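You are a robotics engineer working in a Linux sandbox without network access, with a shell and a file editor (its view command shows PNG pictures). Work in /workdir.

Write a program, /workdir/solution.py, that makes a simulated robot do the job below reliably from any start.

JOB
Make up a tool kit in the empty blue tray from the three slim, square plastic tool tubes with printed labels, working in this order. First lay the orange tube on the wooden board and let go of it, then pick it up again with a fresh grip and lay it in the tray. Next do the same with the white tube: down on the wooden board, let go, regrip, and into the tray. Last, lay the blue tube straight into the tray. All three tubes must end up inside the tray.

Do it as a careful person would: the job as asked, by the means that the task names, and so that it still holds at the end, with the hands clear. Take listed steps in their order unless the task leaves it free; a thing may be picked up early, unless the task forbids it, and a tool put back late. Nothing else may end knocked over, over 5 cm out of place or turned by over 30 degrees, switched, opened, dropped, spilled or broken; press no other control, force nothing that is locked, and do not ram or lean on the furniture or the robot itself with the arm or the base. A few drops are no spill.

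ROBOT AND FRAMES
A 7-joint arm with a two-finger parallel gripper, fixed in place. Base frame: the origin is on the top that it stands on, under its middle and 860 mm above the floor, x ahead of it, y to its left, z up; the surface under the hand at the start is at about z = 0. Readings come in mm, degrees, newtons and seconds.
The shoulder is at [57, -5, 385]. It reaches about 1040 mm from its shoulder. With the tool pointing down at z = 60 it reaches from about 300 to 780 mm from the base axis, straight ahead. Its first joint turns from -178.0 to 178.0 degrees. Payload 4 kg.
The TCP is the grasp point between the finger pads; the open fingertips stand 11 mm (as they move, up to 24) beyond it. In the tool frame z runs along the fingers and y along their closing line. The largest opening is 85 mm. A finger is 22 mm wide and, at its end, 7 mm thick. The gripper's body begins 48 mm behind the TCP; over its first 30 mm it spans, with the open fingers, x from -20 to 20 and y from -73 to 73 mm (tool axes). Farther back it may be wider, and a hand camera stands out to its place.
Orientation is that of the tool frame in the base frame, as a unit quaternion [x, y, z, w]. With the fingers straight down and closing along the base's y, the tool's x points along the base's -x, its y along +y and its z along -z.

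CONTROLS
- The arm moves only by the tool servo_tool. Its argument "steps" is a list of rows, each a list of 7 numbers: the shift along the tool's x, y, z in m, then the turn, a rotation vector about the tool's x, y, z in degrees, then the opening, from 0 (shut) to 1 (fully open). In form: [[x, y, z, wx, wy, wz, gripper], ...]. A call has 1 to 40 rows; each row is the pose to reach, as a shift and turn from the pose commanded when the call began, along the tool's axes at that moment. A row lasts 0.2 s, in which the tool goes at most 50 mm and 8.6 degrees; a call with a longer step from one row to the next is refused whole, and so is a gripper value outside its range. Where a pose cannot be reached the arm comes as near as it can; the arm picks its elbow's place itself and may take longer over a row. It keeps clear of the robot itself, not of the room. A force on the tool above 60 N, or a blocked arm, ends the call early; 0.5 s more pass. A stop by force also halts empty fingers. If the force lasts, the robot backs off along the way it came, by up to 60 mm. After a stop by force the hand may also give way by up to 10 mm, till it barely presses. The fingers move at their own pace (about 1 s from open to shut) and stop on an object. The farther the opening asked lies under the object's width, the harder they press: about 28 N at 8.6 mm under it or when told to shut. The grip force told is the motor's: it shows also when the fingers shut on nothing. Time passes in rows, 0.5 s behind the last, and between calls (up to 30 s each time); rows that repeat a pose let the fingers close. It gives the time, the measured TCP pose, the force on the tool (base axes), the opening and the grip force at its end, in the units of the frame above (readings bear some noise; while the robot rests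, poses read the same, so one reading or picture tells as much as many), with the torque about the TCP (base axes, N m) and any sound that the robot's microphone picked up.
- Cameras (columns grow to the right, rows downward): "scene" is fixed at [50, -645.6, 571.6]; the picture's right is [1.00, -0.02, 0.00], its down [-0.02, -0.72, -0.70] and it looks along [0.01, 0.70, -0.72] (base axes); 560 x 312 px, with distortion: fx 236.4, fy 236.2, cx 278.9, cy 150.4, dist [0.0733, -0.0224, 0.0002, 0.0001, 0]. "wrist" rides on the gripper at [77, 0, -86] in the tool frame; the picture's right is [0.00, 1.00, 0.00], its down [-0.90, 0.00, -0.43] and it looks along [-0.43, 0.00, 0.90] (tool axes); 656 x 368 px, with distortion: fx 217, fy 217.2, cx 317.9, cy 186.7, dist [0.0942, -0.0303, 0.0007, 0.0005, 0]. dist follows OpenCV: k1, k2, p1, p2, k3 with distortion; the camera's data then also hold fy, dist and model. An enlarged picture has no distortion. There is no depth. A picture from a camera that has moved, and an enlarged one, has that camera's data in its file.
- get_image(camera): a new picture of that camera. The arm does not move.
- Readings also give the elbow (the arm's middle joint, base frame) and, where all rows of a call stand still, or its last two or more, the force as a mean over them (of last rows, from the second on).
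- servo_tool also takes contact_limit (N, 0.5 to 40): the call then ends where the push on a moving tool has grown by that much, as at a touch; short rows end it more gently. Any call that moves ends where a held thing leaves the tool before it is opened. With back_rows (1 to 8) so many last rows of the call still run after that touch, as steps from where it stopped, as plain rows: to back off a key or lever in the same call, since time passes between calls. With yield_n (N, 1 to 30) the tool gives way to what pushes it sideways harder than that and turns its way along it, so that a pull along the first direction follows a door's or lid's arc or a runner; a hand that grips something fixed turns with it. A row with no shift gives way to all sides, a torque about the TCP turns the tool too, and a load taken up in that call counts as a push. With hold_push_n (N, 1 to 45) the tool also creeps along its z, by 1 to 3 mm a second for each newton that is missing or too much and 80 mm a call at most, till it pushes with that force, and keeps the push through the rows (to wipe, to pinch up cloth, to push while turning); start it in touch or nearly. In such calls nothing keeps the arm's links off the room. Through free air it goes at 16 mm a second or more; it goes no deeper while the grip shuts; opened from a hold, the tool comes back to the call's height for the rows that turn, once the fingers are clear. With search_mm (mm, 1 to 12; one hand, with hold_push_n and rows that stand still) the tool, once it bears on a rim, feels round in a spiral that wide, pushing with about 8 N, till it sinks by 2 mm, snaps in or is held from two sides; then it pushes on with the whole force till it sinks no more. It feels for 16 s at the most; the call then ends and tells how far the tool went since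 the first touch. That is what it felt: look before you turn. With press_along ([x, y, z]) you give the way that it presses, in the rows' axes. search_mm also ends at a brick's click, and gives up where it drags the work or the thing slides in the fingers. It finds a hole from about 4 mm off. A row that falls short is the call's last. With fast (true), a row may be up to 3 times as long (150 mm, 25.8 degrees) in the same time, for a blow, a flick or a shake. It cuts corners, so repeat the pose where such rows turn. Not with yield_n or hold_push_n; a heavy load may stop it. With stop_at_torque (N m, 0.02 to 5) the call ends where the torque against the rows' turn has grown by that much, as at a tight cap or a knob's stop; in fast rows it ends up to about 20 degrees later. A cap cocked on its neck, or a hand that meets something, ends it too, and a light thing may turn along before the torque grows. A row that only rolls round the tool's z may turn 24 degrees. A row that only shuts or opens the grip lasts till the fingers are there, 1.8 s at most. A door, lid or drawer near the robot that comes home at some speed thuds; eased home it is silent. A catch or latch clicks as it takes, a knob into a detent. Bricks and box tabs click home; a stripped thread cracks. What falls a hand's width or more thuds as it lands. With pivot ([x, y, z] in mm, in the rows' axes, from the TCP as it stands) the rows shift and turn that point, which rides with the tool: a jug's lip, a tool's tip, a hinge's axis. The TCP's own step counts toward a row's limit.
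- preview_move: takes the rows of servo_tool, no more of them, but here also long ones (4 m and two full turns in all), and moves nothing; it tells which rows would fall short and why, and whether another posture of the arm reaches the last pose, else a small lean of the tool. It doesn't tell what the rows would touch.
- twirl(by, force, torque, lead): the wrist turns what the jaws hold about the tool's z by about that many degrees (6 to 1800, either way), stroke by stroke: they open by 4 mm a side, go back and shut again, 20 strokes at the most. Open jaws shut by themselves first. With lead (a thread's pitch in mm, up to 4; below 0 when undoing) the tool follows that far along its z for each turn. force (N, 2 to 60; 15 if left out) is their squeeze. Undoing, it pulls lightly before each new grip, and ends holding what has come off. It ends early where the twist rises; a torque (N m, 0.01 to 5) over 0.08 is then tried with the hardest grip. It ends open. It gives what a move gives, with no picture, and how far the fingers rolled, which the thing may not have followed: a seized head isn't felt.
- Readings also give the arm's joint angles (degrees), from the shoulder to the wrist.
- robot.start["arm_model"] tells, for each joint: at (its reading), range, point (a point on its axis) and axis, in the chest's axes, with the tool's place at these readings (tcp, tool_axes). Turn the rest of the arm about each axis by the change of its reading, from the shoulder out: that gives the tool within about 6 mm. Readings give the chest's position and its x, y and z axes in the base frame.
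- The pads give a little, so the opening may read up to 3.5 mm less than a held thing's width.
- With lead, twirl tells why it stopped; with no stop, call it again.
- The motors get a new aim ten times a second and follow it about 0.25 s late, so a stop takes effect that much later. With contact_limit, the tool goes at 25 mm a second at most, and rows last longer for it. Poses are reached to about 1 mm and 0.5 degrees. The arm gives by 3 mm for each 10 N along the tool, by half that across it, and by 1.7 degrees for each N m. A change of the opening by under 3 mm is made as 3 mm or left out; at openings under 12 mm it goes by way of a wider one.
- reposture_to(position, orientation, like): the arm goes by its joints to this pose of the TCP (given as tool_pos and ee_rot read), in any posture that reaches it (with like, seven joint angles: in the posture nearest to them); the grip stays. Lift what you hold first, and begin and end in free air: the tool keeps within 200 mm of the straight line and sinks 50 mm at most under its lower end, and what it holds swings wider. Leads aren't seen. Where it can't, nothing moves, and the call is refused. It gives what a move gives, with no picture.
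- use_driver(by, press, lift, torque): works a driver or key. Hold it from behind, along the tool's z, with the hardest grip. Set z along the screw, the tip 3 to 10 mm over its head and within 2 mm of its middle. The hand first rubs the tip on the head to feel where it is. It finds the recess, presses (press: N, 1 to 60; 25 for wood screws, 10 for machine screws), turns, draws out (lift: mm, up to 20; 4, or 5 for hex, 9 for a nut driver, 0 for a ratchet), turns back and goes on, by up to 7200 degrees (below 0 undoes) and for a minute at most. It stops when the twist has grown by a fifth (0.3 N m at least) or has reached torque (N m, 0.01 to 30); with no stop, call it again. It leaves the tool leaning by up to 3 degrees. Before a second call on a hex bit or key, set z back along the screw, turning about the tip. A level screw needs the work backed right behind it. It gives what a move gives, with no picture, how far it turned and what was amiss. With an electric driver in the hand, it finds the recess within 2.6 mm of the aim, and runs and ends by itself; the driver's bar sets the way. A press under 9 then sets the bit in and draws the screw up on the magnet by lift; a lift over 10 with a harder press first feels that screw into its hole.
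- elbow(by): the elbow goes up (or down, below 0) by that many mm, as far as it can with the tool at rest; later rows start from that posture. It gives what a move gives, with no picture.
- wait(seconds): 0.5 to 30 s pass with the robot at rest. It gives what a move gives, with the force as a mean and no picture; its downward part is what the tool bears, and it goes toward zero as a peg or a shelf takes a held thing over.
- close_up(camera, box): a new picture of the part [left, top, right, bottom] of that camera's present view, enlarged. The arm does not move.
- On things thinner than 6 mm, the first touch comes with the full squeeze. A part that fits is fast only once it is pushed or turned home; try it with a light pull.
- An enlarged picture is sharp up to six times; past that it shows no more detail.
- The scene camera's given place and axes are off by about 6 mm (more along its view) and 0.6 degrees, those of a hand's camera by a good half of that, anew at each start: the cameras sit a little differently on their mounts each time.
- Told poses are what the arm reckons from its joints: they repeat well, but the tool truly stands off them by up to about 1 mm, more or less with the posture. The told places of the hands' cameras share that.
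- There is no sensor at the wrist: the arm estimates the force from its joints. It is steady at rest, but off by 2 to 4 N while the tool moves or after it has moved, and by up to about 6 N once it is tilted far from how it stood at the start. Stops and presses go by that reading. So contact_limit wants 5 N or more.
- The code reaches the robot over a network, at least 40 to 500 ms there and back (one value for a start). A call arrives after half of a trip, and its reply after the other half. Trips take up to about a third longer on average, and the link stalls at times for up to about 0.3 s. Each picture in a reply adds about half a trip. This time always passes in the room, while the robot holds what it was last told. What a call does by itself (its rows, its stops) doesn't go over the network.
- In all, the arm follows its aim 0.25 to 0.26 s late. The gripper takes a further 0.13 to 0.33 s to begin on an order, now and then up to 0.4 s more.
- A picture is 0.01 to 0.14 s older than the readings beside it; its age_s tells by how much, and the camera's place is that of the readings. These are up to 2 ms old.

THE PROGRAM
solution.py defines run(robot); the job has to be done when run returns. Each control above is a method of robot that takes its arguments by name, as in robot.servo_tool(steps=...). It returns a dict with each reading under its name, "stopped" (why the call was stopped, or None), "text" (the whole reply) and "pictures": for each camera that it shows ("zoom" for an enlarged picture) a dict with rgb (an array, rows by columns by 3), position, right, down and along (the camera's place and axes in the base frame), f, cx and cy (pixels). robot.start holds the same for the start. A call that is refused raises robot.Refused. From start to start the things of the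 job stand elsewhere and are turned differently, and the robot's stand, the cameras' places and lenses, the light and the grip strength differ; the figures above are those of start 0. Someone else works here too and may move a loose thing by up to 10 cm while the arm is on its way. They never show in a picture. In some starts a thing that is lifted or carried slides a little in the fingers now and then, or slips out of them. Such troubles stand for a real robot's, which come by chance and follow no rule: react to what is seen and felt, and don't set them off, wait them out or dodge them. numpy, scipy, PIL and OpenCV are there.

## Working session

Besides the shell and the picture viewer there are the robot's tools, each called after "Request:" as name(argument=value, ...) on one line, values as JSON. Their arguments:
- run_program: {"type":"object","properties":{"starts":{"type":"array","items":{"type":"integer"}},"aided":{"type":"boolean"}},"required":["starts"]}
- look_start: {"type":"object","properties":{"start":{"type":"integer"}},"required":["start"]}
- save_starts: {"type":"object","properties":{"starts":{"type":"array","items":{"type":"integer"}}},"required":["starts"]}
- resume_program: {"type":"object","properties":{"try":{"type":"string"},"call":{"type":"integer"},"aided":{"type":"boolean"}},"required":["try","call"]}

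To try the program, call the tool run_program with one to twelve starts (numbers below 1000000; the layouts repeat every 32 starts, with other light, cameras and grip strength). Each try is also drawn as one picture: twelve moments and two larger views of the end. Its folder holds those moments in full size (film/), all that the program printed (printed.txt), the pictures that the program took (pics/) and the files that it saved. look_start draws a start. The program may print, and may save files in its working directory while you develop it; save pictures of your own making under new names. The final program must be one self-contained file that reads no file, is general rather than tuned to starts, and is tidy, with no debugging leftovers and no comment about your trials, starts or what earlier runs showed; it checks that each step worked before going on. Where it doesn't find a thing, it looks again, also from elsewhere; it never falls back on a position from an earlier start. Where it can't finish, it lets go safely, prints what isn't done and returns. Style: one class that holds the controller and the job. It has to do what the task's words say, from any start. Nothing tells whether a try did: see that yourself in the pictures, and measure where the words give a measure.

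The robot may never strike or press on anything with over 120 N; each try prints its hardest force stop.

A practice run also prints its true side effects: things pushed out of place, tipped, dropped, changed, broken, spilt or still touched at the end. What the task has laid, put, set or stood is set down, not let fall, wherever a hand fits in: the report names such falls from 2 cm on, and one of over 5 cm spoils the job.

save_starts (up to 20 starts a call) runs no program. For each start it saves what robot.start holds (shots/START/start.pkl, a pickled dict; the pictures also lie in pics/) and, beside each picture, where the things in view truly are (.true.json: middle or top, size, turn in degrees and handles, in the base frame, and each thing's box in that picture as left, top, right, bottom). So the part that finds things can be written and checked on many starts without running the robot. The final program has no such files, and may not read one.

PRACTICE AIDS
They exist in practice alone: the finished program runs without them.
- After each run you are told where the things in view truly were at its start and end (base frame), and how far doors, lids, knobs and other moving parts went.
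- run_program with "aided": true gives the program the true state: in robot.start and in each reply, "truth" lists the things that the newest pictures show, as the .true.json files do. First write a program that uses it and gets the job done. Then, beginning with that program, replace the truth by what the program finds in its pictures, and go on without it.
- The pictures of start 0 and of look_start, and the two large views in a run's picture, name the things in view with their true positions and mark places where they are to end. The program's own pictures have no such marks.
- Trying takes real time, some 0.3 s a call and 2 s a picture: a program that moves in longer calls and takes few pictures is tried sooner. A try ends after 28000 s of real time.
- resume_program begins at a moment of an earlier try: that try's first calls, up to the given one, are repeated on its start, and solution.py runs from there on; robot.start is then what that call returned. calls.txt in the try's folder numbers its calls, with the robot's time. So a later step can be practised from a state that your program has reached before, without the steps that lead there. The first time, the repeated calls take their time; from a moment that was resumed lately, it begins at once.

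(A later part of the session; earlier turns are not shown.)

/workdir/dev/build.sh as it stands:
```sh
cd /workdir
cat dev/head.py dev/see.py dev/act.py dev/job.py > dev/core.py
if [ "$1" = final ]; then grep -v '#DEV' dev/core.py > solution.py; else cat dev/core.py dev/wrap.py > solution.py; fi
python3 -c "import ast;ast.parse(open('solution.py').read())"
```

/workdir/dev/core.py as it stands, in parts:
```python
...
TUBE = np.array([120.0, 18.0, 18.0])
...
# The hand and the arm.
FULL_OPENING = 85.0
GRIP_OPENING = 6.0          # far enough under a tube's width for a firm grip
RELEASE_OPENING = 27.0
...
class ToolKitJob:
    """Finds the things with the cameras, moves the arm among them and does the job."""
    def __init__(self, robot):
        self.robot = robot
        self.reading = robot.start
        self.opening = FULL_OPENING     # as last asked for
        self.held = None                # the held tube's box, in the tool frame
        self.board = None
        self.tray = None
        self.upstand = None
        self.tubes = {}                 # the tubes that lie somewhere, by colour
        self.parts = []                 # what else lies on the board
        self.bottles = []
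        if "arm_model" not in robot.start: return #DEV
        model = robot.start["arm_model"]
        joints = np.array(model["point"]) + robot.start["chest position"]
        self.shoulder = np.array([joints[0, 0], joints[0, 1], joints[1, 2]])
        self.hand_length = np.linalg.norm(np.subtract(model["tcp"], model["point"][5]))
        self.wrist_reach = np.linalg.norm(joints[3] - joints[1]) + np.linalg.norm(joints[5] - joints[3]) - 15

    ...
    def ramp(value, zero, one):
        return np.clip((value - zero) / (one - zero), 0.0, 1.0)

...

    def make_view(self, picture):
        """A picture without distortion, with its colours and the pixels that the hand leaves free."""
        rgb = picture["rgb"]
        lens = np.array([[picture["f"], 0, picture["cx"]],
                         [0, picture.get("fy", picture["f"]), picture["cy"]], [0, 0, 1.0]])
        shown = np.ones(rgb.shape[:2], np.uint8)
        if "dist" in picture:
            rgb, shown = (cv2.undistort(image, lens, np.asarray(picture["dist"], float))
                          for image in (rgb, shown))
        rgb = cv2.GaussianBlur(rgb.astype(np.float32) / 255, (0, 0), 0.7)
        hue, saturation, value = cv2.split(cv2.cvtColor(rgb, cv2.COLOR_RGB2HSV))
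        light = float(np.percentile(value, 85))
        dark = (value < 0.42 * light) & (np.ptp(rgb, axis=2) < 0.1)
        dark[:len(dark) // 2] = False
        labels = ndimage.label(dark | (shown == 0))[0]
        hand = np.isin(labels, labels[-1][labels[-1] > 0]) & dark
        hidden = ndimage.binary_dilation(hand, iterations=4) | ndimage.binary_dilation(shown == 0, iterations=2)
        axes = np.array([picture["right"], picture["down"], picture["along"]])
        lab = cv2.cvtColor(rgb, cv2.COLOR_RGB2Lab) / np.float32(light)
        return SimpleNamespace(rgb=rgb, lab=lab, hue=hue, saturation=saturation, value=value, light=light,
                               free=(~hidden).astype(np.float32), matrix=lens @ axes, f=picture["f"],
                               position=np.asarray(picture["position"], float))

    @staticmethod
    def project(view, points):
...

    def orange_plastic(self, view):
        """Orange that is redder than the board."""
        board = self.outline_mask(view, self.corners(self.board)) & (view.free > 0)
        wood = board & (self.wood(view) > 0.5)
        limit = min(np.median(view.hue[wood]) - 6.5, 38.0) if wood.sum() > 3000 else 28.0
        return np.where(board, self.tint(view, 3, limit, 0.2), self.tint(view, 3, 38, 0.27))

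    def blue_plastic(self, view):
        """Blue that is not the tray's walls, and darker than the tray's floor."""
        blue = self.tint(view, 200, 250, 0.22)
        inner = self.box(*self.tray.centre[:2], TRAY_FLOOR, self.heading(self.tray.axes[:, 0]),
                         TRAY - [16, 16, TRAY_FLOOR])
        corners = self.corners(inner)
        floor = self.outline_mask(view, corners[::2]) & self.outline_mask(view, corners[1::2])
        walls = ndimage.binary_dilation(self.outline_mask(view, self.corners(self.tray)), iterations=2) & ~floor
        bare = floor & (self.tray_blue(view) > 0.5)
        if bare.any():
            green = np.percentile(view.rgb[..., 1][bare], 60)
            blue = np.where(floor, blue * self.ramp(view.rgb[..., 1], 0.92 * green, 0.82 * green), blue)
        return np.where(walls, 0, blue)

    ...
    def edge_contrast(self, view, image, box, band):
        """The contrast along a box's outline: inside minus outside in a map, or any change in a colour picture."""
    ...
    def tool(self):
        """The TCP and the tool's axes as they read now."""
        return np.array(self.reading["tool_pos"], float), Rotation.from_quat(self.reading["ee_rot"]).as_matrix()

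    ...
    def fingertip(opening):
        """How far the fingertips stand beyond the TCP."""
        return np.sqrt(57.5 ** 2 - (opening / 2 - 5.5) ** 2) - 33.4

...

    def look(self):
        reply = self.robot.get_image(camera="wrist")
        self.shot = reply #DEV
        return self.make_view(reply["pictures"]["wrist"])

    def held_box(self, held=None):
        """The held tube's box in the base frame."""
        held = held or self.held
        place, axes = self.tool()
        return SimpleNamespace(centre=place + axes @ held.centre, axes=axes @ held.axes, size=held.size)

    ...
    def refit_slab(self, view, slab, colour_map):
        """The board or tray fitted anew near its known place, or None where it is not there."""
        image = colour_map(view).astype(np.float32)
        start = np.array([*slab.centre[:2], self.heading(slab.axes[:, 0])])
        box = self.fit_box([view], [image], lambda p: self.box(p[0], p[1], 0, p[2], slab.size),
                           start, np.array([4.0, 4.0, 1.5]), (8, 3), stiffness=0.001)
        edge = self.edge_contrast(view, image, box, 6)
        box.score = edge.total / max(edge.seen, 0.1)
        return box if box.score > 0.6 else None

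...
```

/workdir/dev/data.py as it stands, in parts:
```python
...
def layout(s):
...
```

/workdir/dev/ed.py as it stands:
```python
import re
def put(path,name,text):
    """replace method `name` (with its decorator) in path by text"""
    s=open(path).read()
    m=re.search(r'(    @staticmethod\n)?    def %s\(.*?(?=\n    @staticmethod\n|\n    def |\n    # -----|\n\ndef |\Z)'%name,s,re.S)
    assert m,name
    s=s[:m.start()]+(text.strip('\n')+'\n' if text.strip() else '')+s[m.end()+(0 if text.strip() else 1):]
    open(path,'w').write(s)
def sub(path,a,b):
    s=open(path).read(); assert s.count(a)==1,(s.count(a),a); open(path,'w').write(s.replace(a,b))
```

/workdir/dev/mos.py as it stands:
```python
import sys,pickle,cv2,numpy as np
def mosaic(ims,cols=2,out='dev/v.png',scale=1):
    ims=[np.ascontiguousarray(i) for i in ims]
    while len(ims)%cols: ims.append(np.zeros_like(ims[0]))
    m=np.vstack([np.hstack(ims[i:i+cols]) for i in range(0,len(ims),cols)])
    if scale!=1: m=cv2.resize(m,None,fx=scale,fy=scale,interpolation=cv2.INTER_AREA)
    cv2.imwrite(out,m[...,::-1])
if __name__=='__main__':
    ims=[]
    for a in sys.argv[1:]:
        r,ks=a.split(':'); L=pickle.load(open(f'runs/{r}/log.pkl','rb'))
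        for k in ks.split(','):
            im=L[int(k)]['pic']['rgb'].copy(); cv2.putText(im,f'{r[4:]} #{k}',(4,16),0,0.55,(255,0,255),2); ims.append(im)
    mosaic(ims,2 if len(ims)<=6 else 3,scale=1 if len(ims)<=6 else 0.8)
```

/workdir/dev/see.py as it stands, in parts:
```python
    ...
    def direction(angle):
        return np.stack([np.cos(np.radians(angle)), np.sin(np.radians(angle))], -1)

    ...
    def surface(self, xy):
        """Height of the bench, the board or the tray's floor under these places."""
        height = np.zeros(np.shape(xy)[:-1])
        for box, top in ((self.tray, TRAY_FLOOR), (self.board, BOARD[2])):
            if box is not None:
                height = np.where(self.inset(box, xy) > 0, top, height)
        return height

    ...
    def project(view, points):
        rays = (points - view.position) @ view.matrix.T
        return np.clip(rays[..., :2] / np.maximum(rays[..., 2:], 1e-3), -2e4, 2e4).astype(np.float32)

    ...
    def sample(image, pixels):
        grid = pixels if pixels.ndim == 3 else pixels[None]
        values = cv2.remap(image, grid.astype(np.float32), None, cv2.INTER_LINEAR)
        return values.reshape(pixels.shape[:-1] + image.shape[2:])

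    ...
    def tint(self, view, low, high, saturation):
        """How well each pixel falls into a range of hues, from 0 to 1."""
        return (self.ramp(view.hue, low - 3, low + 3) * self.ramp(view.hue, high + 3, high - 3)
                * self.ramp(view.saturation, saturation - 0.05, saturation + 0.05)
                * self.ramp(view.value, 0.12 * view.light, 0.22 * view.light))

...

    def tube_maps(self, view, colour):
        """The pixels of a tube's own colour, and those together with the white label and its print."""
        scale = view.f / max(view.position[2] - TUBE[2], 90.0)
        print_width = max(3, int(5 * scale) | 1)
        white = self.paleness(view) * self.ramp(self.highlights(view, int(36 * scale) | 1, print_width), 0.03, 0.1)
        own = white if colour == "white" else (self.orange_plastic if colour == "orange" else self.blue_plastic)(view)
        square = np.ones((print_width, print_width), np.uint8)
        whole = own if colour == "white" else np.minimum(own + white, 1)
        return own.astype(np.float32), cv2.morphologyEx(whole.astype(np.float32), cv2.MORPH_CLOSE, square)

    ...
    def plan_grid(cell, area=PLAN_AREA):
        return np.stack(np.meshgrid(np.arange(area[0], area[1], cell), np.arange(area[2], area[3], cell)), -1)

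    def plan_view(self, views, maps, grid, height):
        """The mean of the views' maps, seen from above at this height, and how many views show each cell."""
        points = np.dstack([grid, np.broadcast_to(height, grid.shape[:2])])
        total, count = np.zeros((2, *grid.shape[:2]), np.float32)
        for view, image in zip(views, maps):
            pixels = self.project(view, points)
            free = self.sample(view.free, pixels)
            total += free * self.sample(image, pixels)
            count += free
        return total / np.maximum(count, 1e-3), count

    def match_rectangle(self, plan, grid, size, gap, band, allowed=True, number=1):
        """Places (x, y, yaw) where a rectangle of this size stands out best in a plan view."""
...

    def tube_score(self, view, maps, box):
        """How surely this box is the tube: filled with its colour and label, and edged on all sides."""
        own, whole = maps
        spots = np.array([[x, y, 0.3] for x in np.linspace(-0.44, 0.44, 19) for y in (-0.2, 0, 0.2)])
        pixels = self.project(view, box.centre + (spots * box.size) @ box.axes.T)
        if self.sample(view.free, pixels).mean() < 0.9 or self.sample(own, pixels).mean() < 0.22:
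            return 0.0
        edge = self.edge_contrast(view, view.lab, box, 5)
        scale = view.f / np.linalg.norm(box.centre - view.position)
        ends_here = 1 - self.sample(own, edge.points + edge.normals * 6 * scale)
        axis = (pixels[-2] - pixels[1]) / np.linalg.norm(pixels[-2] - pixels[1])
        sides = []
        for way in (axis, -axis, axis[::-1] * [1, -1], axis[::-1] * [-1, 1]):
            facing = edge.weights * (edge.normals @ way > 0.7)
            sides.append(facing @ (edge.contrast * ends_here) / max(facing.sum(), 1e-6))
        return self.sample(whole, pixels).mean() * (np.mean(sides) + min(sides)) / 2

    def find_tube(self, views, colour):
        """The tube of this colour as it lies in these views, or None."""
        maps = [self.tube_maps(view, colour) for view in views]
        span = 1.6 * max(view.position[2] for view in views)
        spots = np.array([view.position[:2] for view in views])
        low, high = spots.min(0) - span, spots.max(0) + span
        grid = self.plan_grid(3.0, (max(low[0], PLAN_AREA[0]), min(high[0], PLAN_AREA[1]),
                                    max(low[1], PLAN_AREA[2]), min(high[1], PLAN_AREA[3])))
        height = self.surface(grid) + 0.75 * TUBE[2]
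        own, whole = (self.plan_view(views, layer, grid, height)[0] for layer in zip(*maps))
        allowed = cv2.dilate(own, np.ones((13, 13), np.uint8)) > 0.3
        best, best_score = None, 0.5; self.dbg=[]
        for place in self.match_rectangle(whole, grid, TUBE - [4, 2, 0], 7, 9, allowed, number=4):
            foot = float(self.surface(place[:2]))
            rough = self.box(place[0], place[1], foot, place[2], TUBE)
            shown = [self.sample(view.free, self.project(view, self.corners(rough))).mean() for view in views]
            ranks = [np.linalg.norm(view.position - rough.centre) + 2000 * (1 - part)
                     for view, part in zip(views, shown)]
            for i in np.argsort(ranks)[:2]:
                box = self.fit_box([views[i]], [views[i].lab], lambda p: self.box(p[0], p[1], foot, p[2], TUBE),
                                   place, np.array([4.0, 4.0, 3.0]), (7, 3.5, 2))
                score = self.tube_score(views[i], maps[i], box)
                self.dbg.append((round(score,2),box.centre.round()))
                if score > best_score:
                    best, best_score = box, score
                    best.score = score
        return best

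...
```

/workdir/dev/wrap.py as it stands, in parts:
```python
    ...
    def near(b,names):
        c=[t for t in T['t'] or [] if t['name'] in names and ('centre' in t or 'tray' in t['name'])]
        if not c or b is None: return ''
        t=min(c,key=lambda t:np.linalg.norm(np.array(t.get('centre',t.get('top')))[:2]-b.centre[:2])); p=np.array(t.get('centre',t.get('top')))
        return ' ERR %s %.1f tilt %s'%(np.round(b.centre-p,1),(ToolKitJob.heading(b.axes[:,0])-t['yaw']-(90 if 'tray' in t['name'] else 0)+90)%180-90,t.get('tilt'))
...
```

View /workdir/dev/v.png

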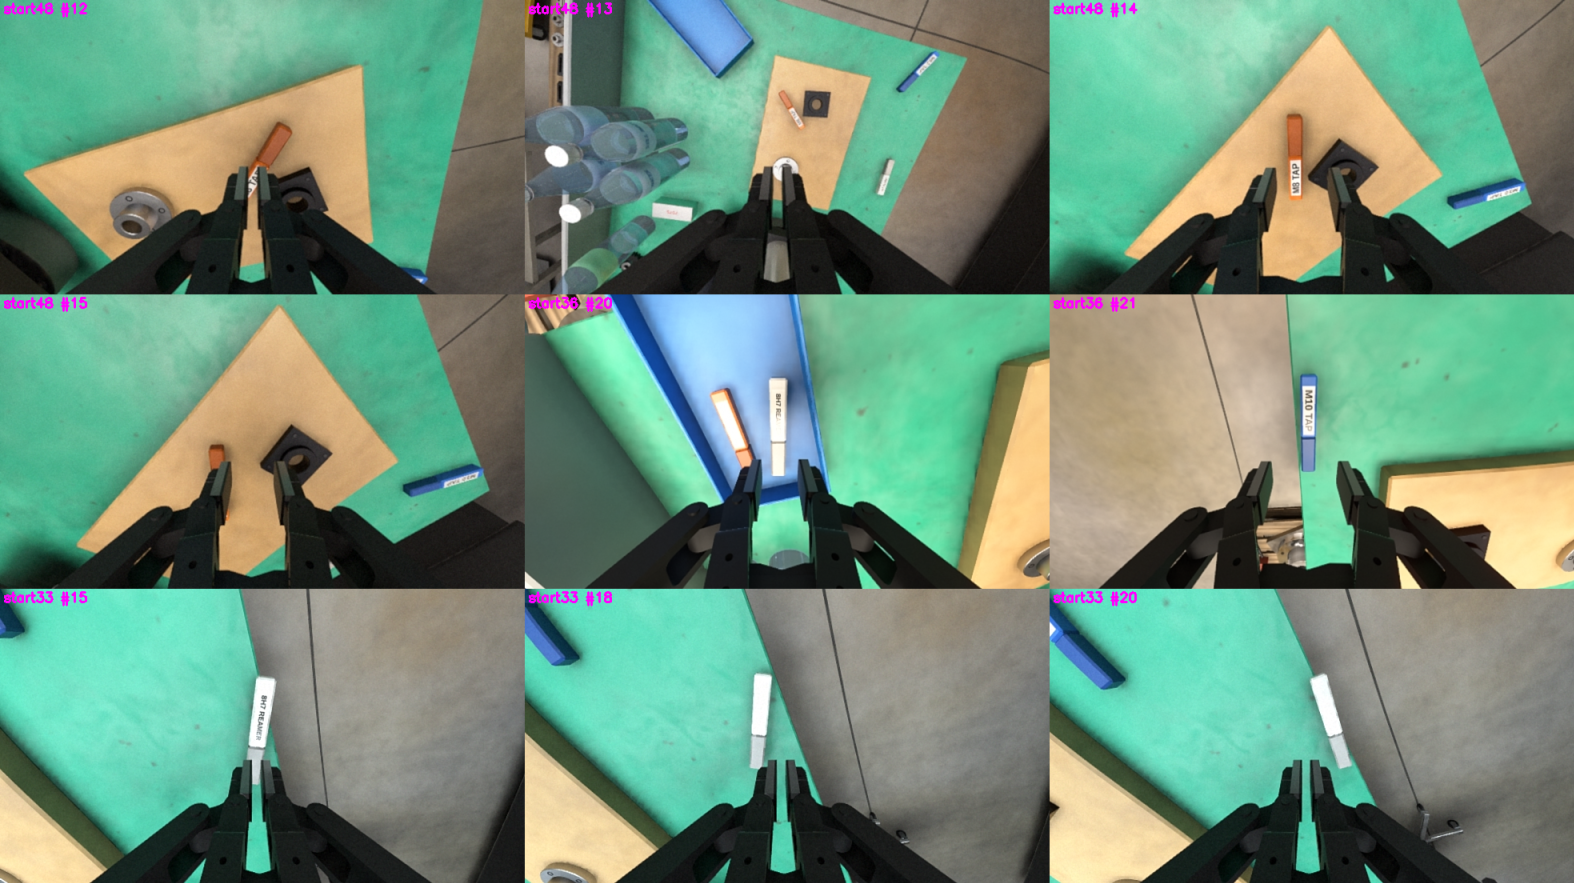

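```bash
cd /workdir && python3 - <<'E'
import re,glob,numpy as np
for f in sorted(glob.glob('runs/009_*/log.txt')):
    seq=[]
    for l in open(f):
        if 'set_opening' in l:
            if len(seq)>1:
                a=np.array([s for s in seq if abs(s[2])<45]); 
                if len(a) and (np.ptp(a[:,:3],axis=0).max()>2.5 or np.ptp(a[:,3])>2): print(f[5:16],' '.join('(%.0f %.0f t%.0f)'%(s[0],s[2],s[3]) for s in a))
            seq=[]
        m=re.search(r'inhand \[(.*?)\] tilt (\d+)',l)
        if m: seq.append([*map(float,m.group(1).split()),(float(m.group(2))+45)%90-45])
E
grep -h -B1 "set_opening \[\(27\|48\)" runs/009_*/log.txt | grep move | python3 -c "
import sys,re,numpy as np
r=[]
for l in sys.stdin:
    m=re.search(r'move \[\[(.*?)\]\] -> (\w+) now \[(.*?)\] F\[(.*?)\]',l); t=np.array(m.group(1).split(),float); n=np.array(m.group(3).split(),float); r.append((round(n[2]-t[2]-4,1),m.group(2)[0],m.group(4).split(',')[2]))
print(r)"
cat >> dev/data.py <<'E'

import itertools
def looks(pat='runs/0*_start*/log.pkl'):
    """every logged look with the true tubes by colour"""
    for f in sorted(glob.glob(pat)):
        s=int(re.search(r'start(\d+)',f).group(1)); L=pickle.load(open(f,'rb')); last={c:np.array(v[:3]) for c,v in layout(s)['tubes'].items()}
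        for k,e in enumerate(L):
            if not e.get('truth') or 'world' not in e: continue
            ts=[t for t in e['truth'] if t['name']=='tool tube']; w=e['world']
            exp=dict(last)
            for c,b in w['tubes'].items():
                if np.linalg.norm(b.centre-last[c])>150 and any(np.linalg.norm(b.centre-t['centre'])<15 for t in ts): exp[c]=b.centre
            if w.get('held') is not None:
                for c in('orange','white','blue'):
                    if c not in w['tubes']: exp[c]=np.array(e['reading']['tool_pos']); break
            best=min(itertools.combinations(('orange','white','blue'),len(ts)),key=lambda cs:sum(np.linalg.norm(exp[c]-t['centre']) for c,t in zip(cs,ts)))
            e['tubes']=dict(zip(best,ts)); e['id']=f'{f[5:8]}_{s}:{k}'
            for c,t in e['tubes'].items(): last[c]=np.array(t['centre'])
            e['last']=dict(last)
            yield e
E
python3 - <<'E'
import sys; sys.path.insert(0,'/workdir/dev')
import data,collections
L=list(data.looks('runs/00[89]_start*/log.pkl')); print(len(L),collections.Counter(tuple(e['by']) for e in L))
import pickle,numpy as np,cv2,mos
ims=[]
for s in (32,33,38,40,53,55):
    V=[e['pic']['rgb'] for e in L if e['id'].startswith(f'009_{s}:') and e['by'][1]=='overview' and e['reading']['opening']>80]
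    m=np.max(V,0); ims.append(cv2.resize(m[170:320,190:450],None,fx=2,fy=2))
mos.mosaic(ims,3)
E
```

```text
009_start32 (3 18 t0) (3 18 t0) (2 18 t8) (1 18 t7) (2 18 t7)
009_start38 (-4 18 t0) (-3 18 t0) (-3 20 t1) (-4 20 t0) (-4 21 t0)
009_start40 (26 19 t6) (26 20 t6) (27 18 t4) (27 19 t4) (26 19 t3)
009_start44 (30 19 t6) (29 19 t6) (30 19 t0) (29 19 t0) (30 19 t0)
009_start44 (-30 18 t0) (-29 18 t0) (-30 18 t0) (-30 18 t0) (-29 18 t12) (-30 18 t12) (-29 18 t8) (-29 18 t1) (-30 17 t0) (-30 18 t0)
009_start55 (15 17 t0) (15 17 t1) (15 19 t3) (16 19 t3) (15 19 t1)
[(np.float64(0.2), 'F', ' 0.6'), (np.float64(-0.4), 'T', ' 5.0'), (np.float64(-0.4), 'F', ' 0.8'), (np.float64(-0.7), 'T', ' 3.3'), (np.float64(-0.8), 'T', ' 3.9'), (np.float64(-0.2), 'F', ' 0.3'), (np.float64(-0.4), 'F', ' 1.0'), (np.float64(0.0), 'F', ' 0.9'), (np.float64(0.4), 'F', ' 0.1'), (np.float64(0.0), 'F', ' 1.4'), (np.float64(17.8), 'F', ' -0.9'), (np.float64(-0.5), 'T', ' 5.8'), (np.float64(0.1), 'F', ' 0.6'), (np.float64(1.2), 'F', ' 1.6'), (np.float64(1.4), 'F', ' 1.1'), (np.float64(-0.1), 'F', ' 2.3'), (np.float64(0.0), 'F', ' 1.5'), (np.float64(-0.3), 'F', ' 0.3'), (np.float64(0.1), 'F', ' 4.0'), (np.float64(17.7), 'F', ' 2.2'), (np.float64(0.1), 'F', ' 3.1'), (np.float64(0.4), 'F', ' 1.2'), (np.float64(-0.1), 'F', ' 2.8'), (np.float64(-0.3), 'F', ' 0.4'), (np.float64(0.1), 'T', ' 3.8'), (np.float64(0.0), 'F', ' 2.7'), (np.float64(0.2), 'T', ' 5.5'), (np.float64(-0.5), 'F', ' 1.4'), (np.float64(2.6), 'F', ' 1.5'), (np.float64(2.1), 'F', ' 0.5'), (np.float64(-0.6), 'F', ' 0.2'), (np.float64(-0.7), 'F', ' 1.3'), (np.float64(0.2), 'F', ' 0.4'), (np.float64(-2.7), 'F', ' 1.9'), (np.float64(0.0), 'F', ' 0.7'), (np.float64(-0.4), 'F', ' 0.7'), (np.float64(-0.1), 'F', ' 0.9'), (np.float64(0.1), 'F',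 ' 1.0'), (np.float64(4.0), 'F', ' -1.6'), (np.float64(1.8), 'F', ' 1.1'), (np.float64(-1.1), 'F', ' 0.9'), (np.float64(-0.2), 'F', ' 1.1'), (np.float64(0.1), 'F', ' 0.4'), (np.float64(0.0), 'F', ' 0.3'), (np.float64(-0.8), 'F', ' 0.8'), (np.float64(-0.3), 'F', ' 1.1'), (np.float64(0.1), 'F', ' 1.2'), (np.float64(-0.3), 'F', ' 2.8'), (np.float64(-0.5), 'F', ' 2.0'), (np.float64(0.5), 'T', ' 4.8'), (np.float64(-0.1), 'F', ' 2.9'), (np.float64(-0.3), 'F', ' 1.6'), (np.float64(0.6), 'F', ' 1.2'), (np.float64(0.4), 'F', ' 2.1'), (np.float64(-0.5), 'F', ' 2.6'), (np.float64(-0.5), 'F', ' 3.0'), (np.float64(0.6), 'F', ' 2.7'), (np.float64(0.2), 'F', ' 3.5'), (np.float64(4.4), 'F', ' 0.9'), (np.float64(1.5), 'F', ' 0.1')]
417 Counter({('survey', 'overview'): 103, ('transfer', 'pick'): 91, ('transfer', 'lay'): 73, ('transfer', 'lies_on'): 71, ('run', 'overview'): 36, ('search_tube', 'overview'): 32, ('run', 'transfer'): 9, ('search_tray', 'overview'): 2})
```

View /workdir/dev/v.png

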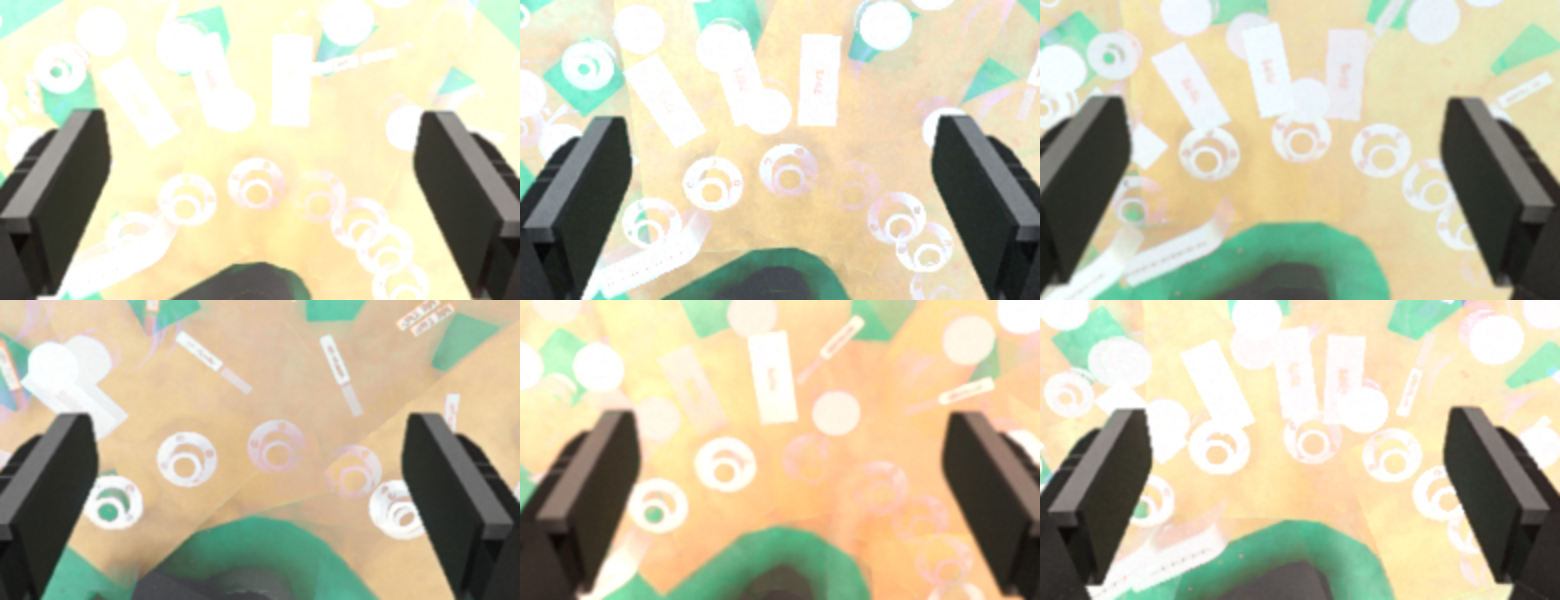

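```bash
cd /workdir && python3 - <<'E'
import re,glob,numpy as np
for f in sorted(glob.glob('runs/009_*/log.txt')):
    L=open(f).read().split('\n')
    for i,l in enumerate(L):
        if re.search(r'set_opening \[(27|48)',l) and 'move' in L[i-1]:
            m=re.search(r'move \[\[(.*?)\]\] -> (\w+) now \[(.*?)\]',L[i-1]); t=np.array(m.group(1).split(),float); n=np.array(m.group(3).split(),float)
            if abs(n[2]-t[2]-4)>2.5: print(f[5:16]); print('\n'.join(re.sub('stopped in.*inhand','inhand',x)[:190] for x in L[i-4:i+3] if 'lay' not in x and 'set_op' not in x))
E
```

```text
009_start34
  59.8 measure_held [] -> None<[33.6  0.  23.6] y0 p0> ERR [-1.2  5.5 -0.3] -0.0 tilt 5 #8
  59.8 choose_board_place [] -> [352. -96.  63. 111.   0.   0.] merit 1.00
  61.5 move [[352. -96. 120. 111.   0.   0.]] -> True now [352.5 -96.  119.8 111.2  -0.    0.2] F[-0.9, 3.2, -1.6] open 18.4 g38  inhand [28.9  1.  23.9] tilt 5
  64.2 move [[352. -96.  59. 111.   0.   0.]] -> False now [352.1 -96.2  80.8 110.7   0.1   0.1] F[1.8, 3.8, -0.9] open 18.4 g38 inhand [29.1  1.1 23.8] tilt 5
  67.4 find_tube [orange] -> <[355.1 -64.8  39. ] y98 p0 s0.71> ERR [1.1 5.2 0. ] -0.3 tilt 0 #9
009_start36
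 207.7 refit_slab [] -> <[629.5 383.7  17.5] y2 p0 s1.00> ERR [ 3.5 -1.3 13.5] -0.1 tilt None
 207.7 choose_tray_place [] -> [586. 358.  31. -32.   0.   0.] merit [1.00,1.00,[-45. -24.   0.]]
 209.3 move [[586. 358. 120. -32.   0.   0.]] -> True now [586.5 357.6 119.5 -32.5   0.    0. ] F[-2.6, 0.0, -0.1] open 18.0 g22  inhand [-3.5  0.5 17.5] tilt 0
 213.5 move [[586. 358.  27. -32.   0.   0.]] -> False now [586.5 358.4  48.7 -32.1   0.    0. ] F[-1.0, 1.5, 2.2] open 18.0 g22 inhand [-4.5  0.2 17.7] tilt 0
 217.2 find_tube [blue] -> <[581. 358.  31.] y-178 p0> #23 MISS <[581. 358.  31.] y-178 p0>
009_start38
 189.1 refit_slab [] -> <[643.4 332.7  17.5] y3 p0 s1.00> ERR [ 7.4  1.7 13.5] 0.5 tilt None
 189.1 choose_tray_place [] -> [609. 307.  31. -27.   0.   0.] merit [1.00,0.86,[-36. -24.   0.]]
 190.6 move [[609. 307. 120. -27.   0.   0.]] -> True now [608.5 306.9 120.  -26.9  -0.    0.1] F[0.5, 3.6, 1.4] open 17.9 g29  inhand [-3.5 -0.2 20. ] tilt 0
 195.2 move [[609. 307.  27. -27.   0.   0.]] -> False now [609.  307.4  33.6 -26.8  -0.5  -0. ] F[0.2, 3.0, 1.5] open 17.9 g29 inhand [-3.8  0.2 20.6] tilt 0
 198.9 find_tube [white] -> <[609.2 309.   13. ] y-178 p0 s0.94> ERR [3.2 2.  0. ] 0.4 tilt 0 #24
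009_start40
 172.0 refit_slab [] -> <[129.1 725.5  17.5] y34 p0 s1.00> ERR [ 2.1 -0.5 13.5] 0.5 tilt None
 172.0 choose_tray_place [] -> [176. 728.  36. 119.   1.   3.] merit [0.91,0.82,[ 18. -18. -15.]]
 173.9 move [[176. 728. 120. 119.   1.   3.]] -> True now [177.2 727.8 121.4 118.5   0.6   3.5] F[-1.2, 0.2, -0.4] open 18.0 g33  inhand [26.9 -0.  18.6] tilt 4
 178.9 move [[176. 728.  32. 119.   1.   3.]] -> False now [176.4 727.1  33.3 118.4  -0.3   2.7] F[-1.0, 0.6, 1.9] open 18.0 g33 inhand [25.9 -0.5 19. ] tilt 3
 182.9 find_tube [white] -> <[153.6 718.7  13. ] y19 p0 s0.97> ERR [ 1.6 -0.3  0. ] 0.2 tilt 0 #19
009_start42
 192.1 refit_slab [] -> <[163.4 658.6  17.5] y129 p0 s1.00> ERR [-3.6 -1.4 13.5] 0.3 tilt None
 192.1 choose_tray_place [] -> [206. 635.  30.  67.   0.   0.] merit [0.96,0.96,[-45. -18.  15.]]
 194.1 move [[206. 635. 120.  67.   0.   0.]] -> True now [205.8 634.9 120.1  66.9  -0.   -0.5] F[-1.5, 0.3, -2.3] open 17.9 g36  inhand [-0.8  0.9 20.1] tilt 1
 198.8 move [[206. 635.  26.  67.   0.   0.]] -> False now [206.2 636.4  34.   67.4  -0.2   0.1] F[-1.9, 0.1, -1.6] open 17.9 g36 inhand [-1.8  0.7 20. ] tilt 0
 203.0 find_tube [white] -> <[204.7 633.6  13. ] y144 p0 s0.97> ERR [-2.3 -2.4  0. ] 0.2 tilt 0 #20
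009_start55
 193.3 refit_slab [] -> <[583.4 404.   17.5] y85 p0 s0.85> ERR [ 2.4  2.  13.5] 0.9 tilt None
 193.3 choose_tray_place [] -> [608. 408.  30.  48.   0.   0.] merit [1.00,0.86,[ 18. -24.   0.]]
 194.8 move [[608. 408. 120.  48.   0.   0.]] -> True now [608.  407.4 119.8  48.1  -0.4   0.3] F[0.7, 0.5, 0.6] open 17.9 g27  inhand [15.6 -0.3 18.9] tilt 3
 199.4 move [[608. 408.  26.  48.   0.   0.]] -> False now [610.  410.2  34.4  48.1   0.4   0.6] F[1.0, -0.9, 0.9] open 17.9 g27 inhand [14.6 -0.4 18.6] tilt 1
 203.1 find_tube [white] -> <[611.4 422.8  13. ] y85 p0 s0.93> ERR [ 0.4 -2.2  0. ] -0.1 tilt 0 #24
```

```bash
cd /workdir && cp -r dev dev_old1 && python3 - <<'E'
import sys; sys.path.insert(0,'dev')
from ed import *
P='dev/see.py'
for n in('orange_plastic','blue_plastic'): put(P,n,'')
put(P,'make_view','''
    def make_view(self, picture):
        """A picture without distortion, with its colours and the pixels that the hand leaves free."""
        rgb = picture["rgb"]
        lens = np.array([[picture["f"], 0, picture["cx"]],
                         [0, picture.get("fy", picture["f"]), picture["cy"]], [0, 0, 1.0]])
        shown = np.ones(rgb.shape[:2], np.uint8)
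        if "dist" in picture:
            rgb, shown = (cv2.undistort(image, lens, np.asarray(picture["dist"], float))
                          for image in (rgb, shown))
        rgb = cv2.GaussianBlur(rgb.astype(np.float32) / 255, (0, 0), 0.7)
        hue, saturation, value = cv2.split(cv2.cvtColor(rgb, cv2.COLOR_RGB2HSV))
        light = float(np.percentile(value, 85))
        dark = (value < 0.42 * light) & (np.ptp(rgb, axis=2) < 0.1)
        dark[:len(dark) // 2] = False
        labels = ndimage.label(dark | (shown == 0))[0]
        hand = np.isin(labels, labels[-1][labels[-1] > 0]) & dark
        hidden = ndimage.binary_dilation(hand, iterations=4) | ndimage.binary_dilation(shown == 0, iterations=2)
        axes = np.array([picture["right"], picture["down"], picture["along"]])
        lab = cv2.cvtColor(np.minimum(rgb * (0.85 / light), 1), cv2.COLOR_RGB2Lab) if False else cv2.cvtColor(rgb, cv2.COLOR_RGB2Lab) / np.float32(light)
        return SimpleNamespace(rgb=rgb, lab=lab, hue=hue, saturation=saturation, value=value, light=light,
                               free=(~hidden).astype(np.float32), matrix=lens @ axes, f=picture["f"],
                               position=np.asarray(picture["position"], float))
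'''.replace("cv2.cvtColor(np.minimum(rgb * (0.85 / light), 1), cv2.COLOR_RGB2Lab) if False else ",""))
put(P,'fit_box','''
    def fit_outlines(self, views, maps, make_boxes, start, steps, bands, stiffness=0.0):
        """Adjusts the numbers that make some boxes till their outlines lie on the maps' edges."""
        def misfit(change, band):
            totals = [self.edge_contrast(view, image, box, band).total
                      for box in make_boxes(start + change * steps) for view, image in zip(views, maps)]
            return stiffness * (change @ change) - sum(totals)

        change = np.zeros(len(start))
        for band in bands:
            simplex = np.vstack([change, change + np.eye(len(start)) * band / bands[0]])
            change = optimize.minimize(misfit, change, (band,), "Nelder-Mead",
                                       options={"initial_simplex": simplex, "xatol": 0.02, "fatol": 1e-3}).x
        return start + change * steps

    def fit_box(self, views, maps, make_box, *settings):
        return make_box(self.fit_outlines(views, maps, lambda numbers: [make_box(numbers)], *settings))
''')
sub('dev/act.py',"(8, 3), stiffness=0.001)","(8, 3), 0.001)")
sub('dev/act.py','''    def held_box(self''','''    def calibrate(self, views):
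        """Finds how the hand's camera sits on its mount, by where the finger pads stand in all views alike."""
        place, axes = views[-1].tool
        opening = self.reading["opening"]
        brightest = np.max([view.value / view.light for view in views], axis=0)
        dark = np.float32(self.ramp(brightest, 0.9, 0.45))
        whole = SimpleNamespace(**{**vars(views[-1]), "free": np.ones_like(dark)})

        def pads(shift):
            centres = [[0, side * (opening + PAD[1]) / 2, self.fingertip(opening) - PAD[2] / 2] for side in (-1, 1)]
            return [SimpleNamespace(centre=place + axes @ (centre - shift), axes=axes, size=PAD) for centre in centres]

        self.camera_shift = self.fit_outlines([whole], [dark], pads, np.zeros(3), np.full(3, 3.0), (6, 3, 1.2), 0.001)
        for view in views:
            view.position += view.tool[1] @ self.camera_shift

    def held_box(self''')
put('dev/act.py','look','''
    def look(self):
        reply = self.robot.get_image(camera="wrist")
        self.shot = reply #DEV
        view = self.make_view(reply["pictures"]["wrist"])
        view.tool = self.tool()
        view.position += view.tool[1] @ self.camera_shift
        return view
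''')
sub('dev/head.py',"FULL_OPENING = 85.0\n","PAD = np.array([22.0, 7.0, 37.0])\nFULL_OPENING = 85.0\n")
sub('dev/head.py',"        self.held = None ","        self.camera_shift = np.zeros(3)  # from its told place, in the tool frame\n        self.held = None ")
E
sh dev/build.sh
cat > dev/t8.py <<'E'
import sys; sys.path.insert(0,'dev')
import data,core,numpy as np,itertools,pickle
from types import SimpleNamespace as N
from core import *
np.set_printoptions(suppress=True,precision=1)
def job(e=None):
    J=ToolKitJob(N(start={}))
    if e: vars(J).update({k:v for k,v in e['world'].items() if k!='camera_shift'}); J.reading=e['reading']
    return J
def view(J,e):
    J.reading=e['reading']; v=J.make_view(e['pic']); v.tool=J.tool(); v.position=v.position+v.tool[1]@J.camera_shift; return v
if __name__=='__main__':
  L=list(data.looks('runs/00[89]_start*/log.pkl'))
  for run,es in itertools.groupby(L,lambda e:e['id'].split(':')[0]):
    es=list(es); J=job(); V=[view(J,e) for e in es if e['by']==['survey','overview']]; J.calibrate(V); sh=J.camera_shift.copy()
    errs=[]
    for e in es:
        if e['by'][1]not in('pick','lies_on'): continue
        v=view(J,e)
        for c,t in e['tubes'].items():
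            if np.linalg.norm(np.array(t['centre'])-v.tool[0])>140 or t['tilt']%90: continue
            b=J.fit_box([v],[v.lab],lambda p:J.box(p[0],p[1],t['centre'][2]-9,p[2],TUBE),np.array([*t['centre'][:2],t['yaw']]),np.array([4,4,3.]),(7,3.5,2))
            if J.edge_contrast(v,v.lab,b,4).total>0.7: errs.append((b.centre-t['centre'])@v.tool[1])
    errs=np.array(errs); print(run,'shift',sh,'resid',np.median(errs,0)[:2],'sd',errs.std(0)[:2],len(errs))
E
python3 dev/t8.py
```

```text
008_3 shift [ 1.7 -3.9 -1. ] resid [-1.  -0.8] sd [0.6 0.1] 2
008_7 shift [-1.9  2.5  2.3] resid [-0.9 -1.2] sd [0.7 0.5] 10
008_9 shift [-5.4 -2.6  5.7] resid [-2.   0.1] sd [4.1 0.7] 10
009_32 shift [ 0.4 -2.6 -0.1] resid [-1.2  0.9] sd [0.7 0.9] 5
009_33 shift [ 2.7 -2.9 -0.7] resid [-0.3 -0.7] sd [0.6 0.7] 13
009_34 shift [-5.2 -1.4  4.9] resid [-1.2  0.2] sd [0.6 0.6] 11
009_36 shift [-2.6 -1.6 -0.5] resid [-0.1 -0.8] sd [0.7 0.5] 11
009_37 shift [ 2.8 -3.   1.9] resid [-0.9  0.3] sd [1.  0.5] 9
009_38 shift [-4.3  2.5  0.6] resid [-0.5  0.7] sd [0.6 0.4] 9
009_40 shift [1.3 0.9 0.5] resid [-0.3 -0.2] sd [0.6 0.5] 11
009_42 shift [-0.4  3.3 -0.3] resid [-0.5  0. ] sd [0.9 0.4] 11
009_44 shift [ 3.2 -1.2  2. ] resid [-1.4 -0.4] sd [0.6 0.7] 13
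009_48 shift [-2.8  0.6  1.5] resid [-0.1  0. ] sd [0.4 0.9] 12
009_53 shift [ 0.1 -4.8 -0.5] resid [-1.9  0.2] sd [0.9 0.5] 9
009_55 shift [ 2.1 -1.3 -4.1] resid [-1.3 -1. ] sd [0.7 0.4] 10
```

```bash
cd /workdir && python3 - <<'E'
import sys; sys.path.insert(0,'dev')
from ed import *
P='dev/see.py'
put(P,'tube_maps','''
    def plastic(self, view, colour):
        """The pixels that could be a tube of this colour."""
        if colour == "white":
            return self.ramp(view.saturation, 0.3, 0.2) * self.ramp(view.value, 0.35 * view.light, 0.5 * view.light)
        return self.tint(view, 3, 40, 0.33) if colour == "orange" else self.tint(view, 200, 255, 0.24)
''')
put(P,'tube_score','''
    def tube_places(self, view, colour, near, reach):
        """Places (x, y, yaw) of strips that have the colour and differ from what lies on both sides of them."""
        grid = self.plan_grid(3.0, np.repeat(near[:2], 2) + [-reach, reach, -reach, reach])
        height = self.surface(grid) + 0.75 * TUBE[2]
        lab, free = self.plan_view([view], [view.lab], grid, height)
        own, label = (self.plan_view([view], [np.float32(self.plastic(view, name))], grid, height)[0]
                      for name in (colour, "white"))
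        ridge = 0.0
        for step in np.rint(7 * self.direction(np.arange(0, 180, 22.5))).astype(int):
            sides = [np.linalg.norm(lab - np.roll(lab, way, (0, 1)), axis=2) for way in (step, -step)]
            ridge = np.maximum(ridge, np.tanh(np.minimum(*sides) / 18))
        allowed = cv2.dilate(own * ridge * free, np.ones((13, 13), np.uint8)) > 0.3
        strips = cv2.morphologyEx(ridge * free * np.maximum(own, label), cv2.MORPH_CLOSE, np.ones((3, 3), np.uint8))
        return self.match_rectangle(strips, grid, TUBE - [4, 2, 0], 7, 9, allowed, number=5)

    def tube_score(self, view, colour, box):
        """How surely this box is the tube: filled with its colour and label, and ending on all four sides."""
        spots = np.array([[x, y, 0.3] for x in np.linspace(-0.44, 0.44, 19) for y in (-0.2, 0, 0.2)])
        pixels = self.project(view, box.centre + (spots * box.size) @ box.axes.T)
        own, label = (self.sample(np.float32(self.plastic(view, name)), pixels) for name in (colour, "white"))
        if self.sample(view.free, pixels).mean() < 0.9 or own.mean() < (0.7 if colour == "white" else 0.3):
            return 0.0
        body = np.median(self.sample(view.lab, pixels)[own >= own.mean() - 0.01], axis=0)
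        edge = self.edge_contrast(view, view.lab, box, 5)
        scale = view.f / np.linalg.norm(box.centre - view.position)
        beyond = self.sample(view.lab, edge.points + edge.normals * 6 * scale)
        ends_here = self.ramp(np.linalg.norm(beyond - body, axis=1), 4, 14)
        axis = (pixels[-2] - pixels[1]) / np.linalg.norm(pixels[-2] - pixels[1])
        sides = []
        for way in (axis, -axis, axis[::-1] * [1, -1], axis[::-1] * [-1, 1]):
            facing = edge.weights * (edge.normals @ way > 0.7)
            sides.append(facing @ (edge.contrast * ends_here) / max(facing.sum(), 1e-6))
        filled = np.maximum(own, label).reshape(-1, 3).max(axis=1).mean()
        self.parts_dbg = (own.mean(), filled, *sides) #DEV
        return filled * (np.mean(sides) + min(sides)) / 2
''')
put(P,'find_tube','''
    def find_tube(self, views, colour):
        """The tube of this colour as it lies in these views, or None."""
        best, best_score = None, 0.5
        self.dbg = [] #DEV
        for view in views:
            for place in self.tube_places(view, colour, view.position, min(1.5 * view.position[2], 560)):
                foot = float(self.surface(place[:2]))
                box = self.fit_box([view], [view.lab], lambda p: self.box(p[0], p[1], foot, p[2], TUBE),
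                                   place, np.array([4.0, 4.0, 3.0]), (7, 3.5, 2))
                score = self.tube_score(view, colour, box)
                box.score = score; self.dbg.append((box, getattr(self, "parts_dbg", None))) #DEV
                if score > best_score:
                    best, best_score = box, score
        return best
''')
put(P,'plan_view','''
    def plan_view(self, views, maps, grid, height):
        """The mean of the views' maps, seen from above at this height, and how many views show each cell."""
        points = np.dstack([grid, np.broadcast_to(height, grid.shape[:2])])
        total, count = 0.0, 0.0
        for view, image in zip(views, maps):
            pixels = self.project(view, points)
            free = self.sample(view.free, pixels)
            total, count = total + (free + 1e-3).T * self.sample(image, pixels).T, count + free
        return (total / (count.T + 1e-3 * len(views))).T, count
''')
sub(P,'''            total, count = total + (free + 1e-3).T * self.sample(image, pixels).T, count + free
        return (total / (count.T + 1e-3 * len(views))).T, count''','''            total, count = total + free * self.sample(image, pixels), count + free
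        return total / np.maximum(count, 1e-3), count''')
sub(P,'''        height = self.surface(grid) + 0.75 * TUBE[2]
        lab, free = self.plan_view([view], [view.lab], grid, height)
        own, label = (self.plan_view([view], [np.float32(self.plastic(view, name))], grid, height)[0]
                      for name in (colour, "white"))
''','''        pixels = self.project(view, np.dstack([grid, self.surface(grid) + 0.75 * TUBE[2]]))
        lab, free = self.sample(view.lab, pixels), self.sample(view.free, pixels)
        own, label = (self.sample(np.float32(self.plastic(view, name)), pixels) for name in (colour, "white"))
''')
E
sh dev/build.sh; nproc
cat > dev/t9.py <<'E'
import sys; sys.path.insert(0,'dev')
from t8 import *
import multiprocessing as mp,time
cv2.setNumThreads(1)
def one(f):
    es=list(data.looks(f)); J=job(); V=[view(J,e) for e in es if e['by']==['survey','overview']]; J.calibrate(V); sh=J.camera_shift; R=[]
    w=[e['world'] for e in es if e['world']['tray'] is not None]
    for e in es:
        if e['world']['held'] is not None or not w: continue
        if e['world']['tray'] is None: e['world']=dict(w[0])
        J=job(e); J.camera_shift=sh; v=view(J,e)
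        for c in('orange','white','blue'):
            t=e['tubes'].get(c); J.tubes={k:b for k,b in e['world']['tubes'].items() if k!=c}
            t0=time.time(); J.find_tube([v],c); t0=time.time()-t0
            vis=False; p=e['last'][c]
            if t:
                b=J.box(*p[:2],p[2]-9,t['yaw'],TUBE); b.size=TUBE+[8,6,0]
                px=J.project(v,b.centre+np.array([[x,y,.3] for x in np.linspace(-.5,.5,9) for y in(-.5,.5)])*b.size@b.axes.T)
                vis=J.sample(v.free,px).min()>0.9 and np.linalg.norm((p-v.position)[:2])<0.9*v.position[2]+20 and p[2]<45 and abs(p[2]-9-J.surface(p[:2]))<4
            tr=[(b.score,d) for b,d in J.dbg if np.linalg.norm(b.centre[:2]-p[:2])<10]; fa=[(b.score,d,b.centre) for b,d in J.dbg if np.linalg.norm(b.centre[:2]-p[:2])>=10]
            R.append(dict(id=e['id'],c=c,vis=vis,near=v.position[2]<330,true=max(tr,key=lambda x:x[0],default=(-1,None)),false=max(fa,key=lambda x:x[0],default=(0,None,None)),p=p,t=t0))
    return R
if __name__=='__main__':
    import glob
    fs=sorted(sum([glob.glob(f'runs/{a}_start*/log.pkl') for a in sys.argv[1:] or['00[89]']],[]))
    R=sum(mp.Pool(4).map(one,fs),[]); pickle.dump(R,open('dev/t9.pkl','wb'))
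    np.set_printoptions(precision=2)
    print('time',np.mean([r['t'] for r in R]))
    for near in(True,False):
      for c in('orange','white','blue'):
        r=[x for x in R if x['c']==c and x['near']==near]; tr=np.array([x['true'][0] for x in r if x['vis']]); fa=np.array([x['false'][0] for x in r])
        print('near' if near else 'far',c,len(tr),'true',np.percentile(tr,[0,5,15,50]),'false',np.percentile(fa,[90,98,100]))
    for x in sorted([x for x in R if x['vis']],key=lambda x:x['true'][0])[:14]: print('T',x['id'],x['c'],'%.2f'%x['true'][0],np.array(x['true'][1]) if x['true'][1] else '',x['p'])
    for x in sorted(R,key=lambda x:-x['false'][0])[:14]: print('F',x['id'],x['c'],'%.2f'%x['false'][0],np.array(x['false'][1]),x['false'][2].round(),x['p'],'%.2f'%x['true'][0])
E
time OMP_NUM_THREADS=1 python3 dev/t9.py
```

```text
2
time 0.685866295013279
near orange 72 true [-1.   -1.   -1.    0.89] false [0.35 0.52 0.66]
near white 62 true [0.53 0.59 0.71 0.83] false [0.25 0.38 0.73]
near blue 31 true [-1.   -1.   -1.    0.92] false [0.5  0.54 0.63]
far orange 125 true [-1.  -1.   0.   0.8] false [0.35 0.47 0.58]
far white 81 true [-1.    0.52  0.59  0.7 ] false [0.44 0.5  0.63]
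far blue 97 true [-1.   -1.   -1.    0.85] false [0.47 0.56 0.72]
T 008_3:12 orange -1.00  [ 247. -250.   39.]
T 008_7:7 orange -1.00  [478. 404.   9.]
T 008_7:10 orange -1.00  [405.  27.  39.]
T 008_7:22 blue -1.00  [626. 325.  13.]
T 008_7:23 blue -1.00  [626. 325.  13.]
T 008_7:25 blue -1.00  [626. 325.  13.]
T 008_7:26 blue -1.00  [626. 325.  13.]
T 008_7:27 blue -1.00  [626. 325.  13.]
T 008_7:29 blue -1.00  [626. 325.  13.]
T 008_9:9 orange -1.00  [397.   3.  39.]
T 008_9:23 blue -1.00  [638. 388.  13.]
T 008_9:24 blue -1.00  [638. 388.  13.]
T 008_9:26 blue -1.00  [638. 388.  13.]
T 008_9:27 blue -1.00  [638. 388.  13.]
F 009_53:23 white 0.73 [0.75 0.79 0.94 0.96 0.95 0.91] [ 669. -294.    9.] [651. 354.  13.] -1.00
F 009_53:6 blue 0.72 [1.   1.   0.84 0.82 0.8  0.66] [564. 366.  13.] [ 670. -296.    9.] -1.00
F 008_7:7 blue 0.67 [1.   1.   0.64 0.69 0.81 0.64] [572. 369.  13.] [ 499. -165.    9.] -1.00
F 009_37:20 orange 0.66 [0.47 0.96 0.8  0.96 0.63 0.62] [756. 425.   9.] [669. 342.  13.] 0.81
F 008_9:5 white 0.63 [0.9  0.96 0.84 0.93 0.54 0.85] [462. 252.   9.] [ 421. -270.    9.] -1.00
F 008_7:13 blue 0.63 [1.   1.   0.5  0.98 0.99 0.59] [588. 296.   9.] [ 499. -165.    9.] -1.00
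F 008_9:26 blue 0.62 [1.   1.   0.7  0.84 0.52 0.77] [615. 409.  13.] [638. 388.  13.] -1.00
F 009_33:27 blue 0.60 [0.77 1.   0.8  0.95 0.49 0.56] [683. 474.  13.] [ 590. -157.    9.] -1.00
F 009_37:6 orange 0.58 [0.49 0.92 0.74 0.54 0.79 0.81] [445. 242.   9.] [430. 239.   9.] 0.77
F 009_32:23 orange 0.57 [0.45 0.95 0.85 0.66 0.55 0.56] [764. 555.   9.] [599. 470.  13.] -1.00
F 008_9:27 blue 0.57 [0.58 1.   0.89 0.95 0.65 0.42] [590. 236.  13.] [638. 388.  13.] -1.00
F 008_3:6 white 0.57 [0.79 0.97 0.53 0.71 0.67 0.61] [ 27. 604.   9.] [  62. -342.    9.] -1.00
F 009_34:23 blue 0.57 [1.   1.   0.41 0.99 1.   0.49] [505. 329.  13.] [596. 368.  13.] -1.00
F 008_9:25 blue 0.56 [0.64 1.   0.57 0.5  0.59 0.77] [620. 335.  13.] [638. 388.  13.] -1.00
real	3m16.198s
user	6m17.440s
sys	0m5.981s
```

```bash
cd /workdir && cat > dev/crop.py <<'E'
import sys; sys.path.insert(0,'dev')
from t8 import *
import mos
def get(i):
    r,k=i.split(':'); a,s=r.split('_'); return [e for e in data.looks(f'runs/{a}_start{s}/log.pkl') if e['id']==i][0]
if __name__=='__main__':
    ims=[]
    for a in sys.argv[1:]:
        i,c=a.split('/'); e=get(i); J=job(e); v=view(J,e)
        p=e['last'][c] if c in e['last'] else np.array([*map(float,c.split(',')),13]); px=J.project(v,p[None]*1.)[0]; s=v.f/np.linalg.norm(p-v.position)*100
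        im=cv2.warpAffine(v.rgb,np.array([[130/s,0,130-px[0]*130/s],[0,130/s,130-px[1]*130/s]]),(260,260)); im=(im*255).astype(np.uint8); cv2.putText(im,a[:22],(2,12),0,0.45,(255,0,255),1); ims.append(im)
    mos.mosaic(ims,6)
E
python3 dev/crop.py 008_3:12/orange 008_7:7/orange 008_7:10/orange 008_9:9/orange 009_32:9/orange 009_55:9/orange 008_7:22/blue 008_7:25/blue 008_9:23/blue 008_9:26/blue 009_32:23/blue 009_36:24/blue 009_53:23/blue 009_53:6/564,366 008_7:7/572,369 009_37:20/756,425 008_9:5/orange 008_7:13/588,296 009_33:27/683,474 009_32:23/764,555 008_3:6/27,604 009_53:18/white 009_40:15/white 009_55:29/blue
```

```text
(no output)
```

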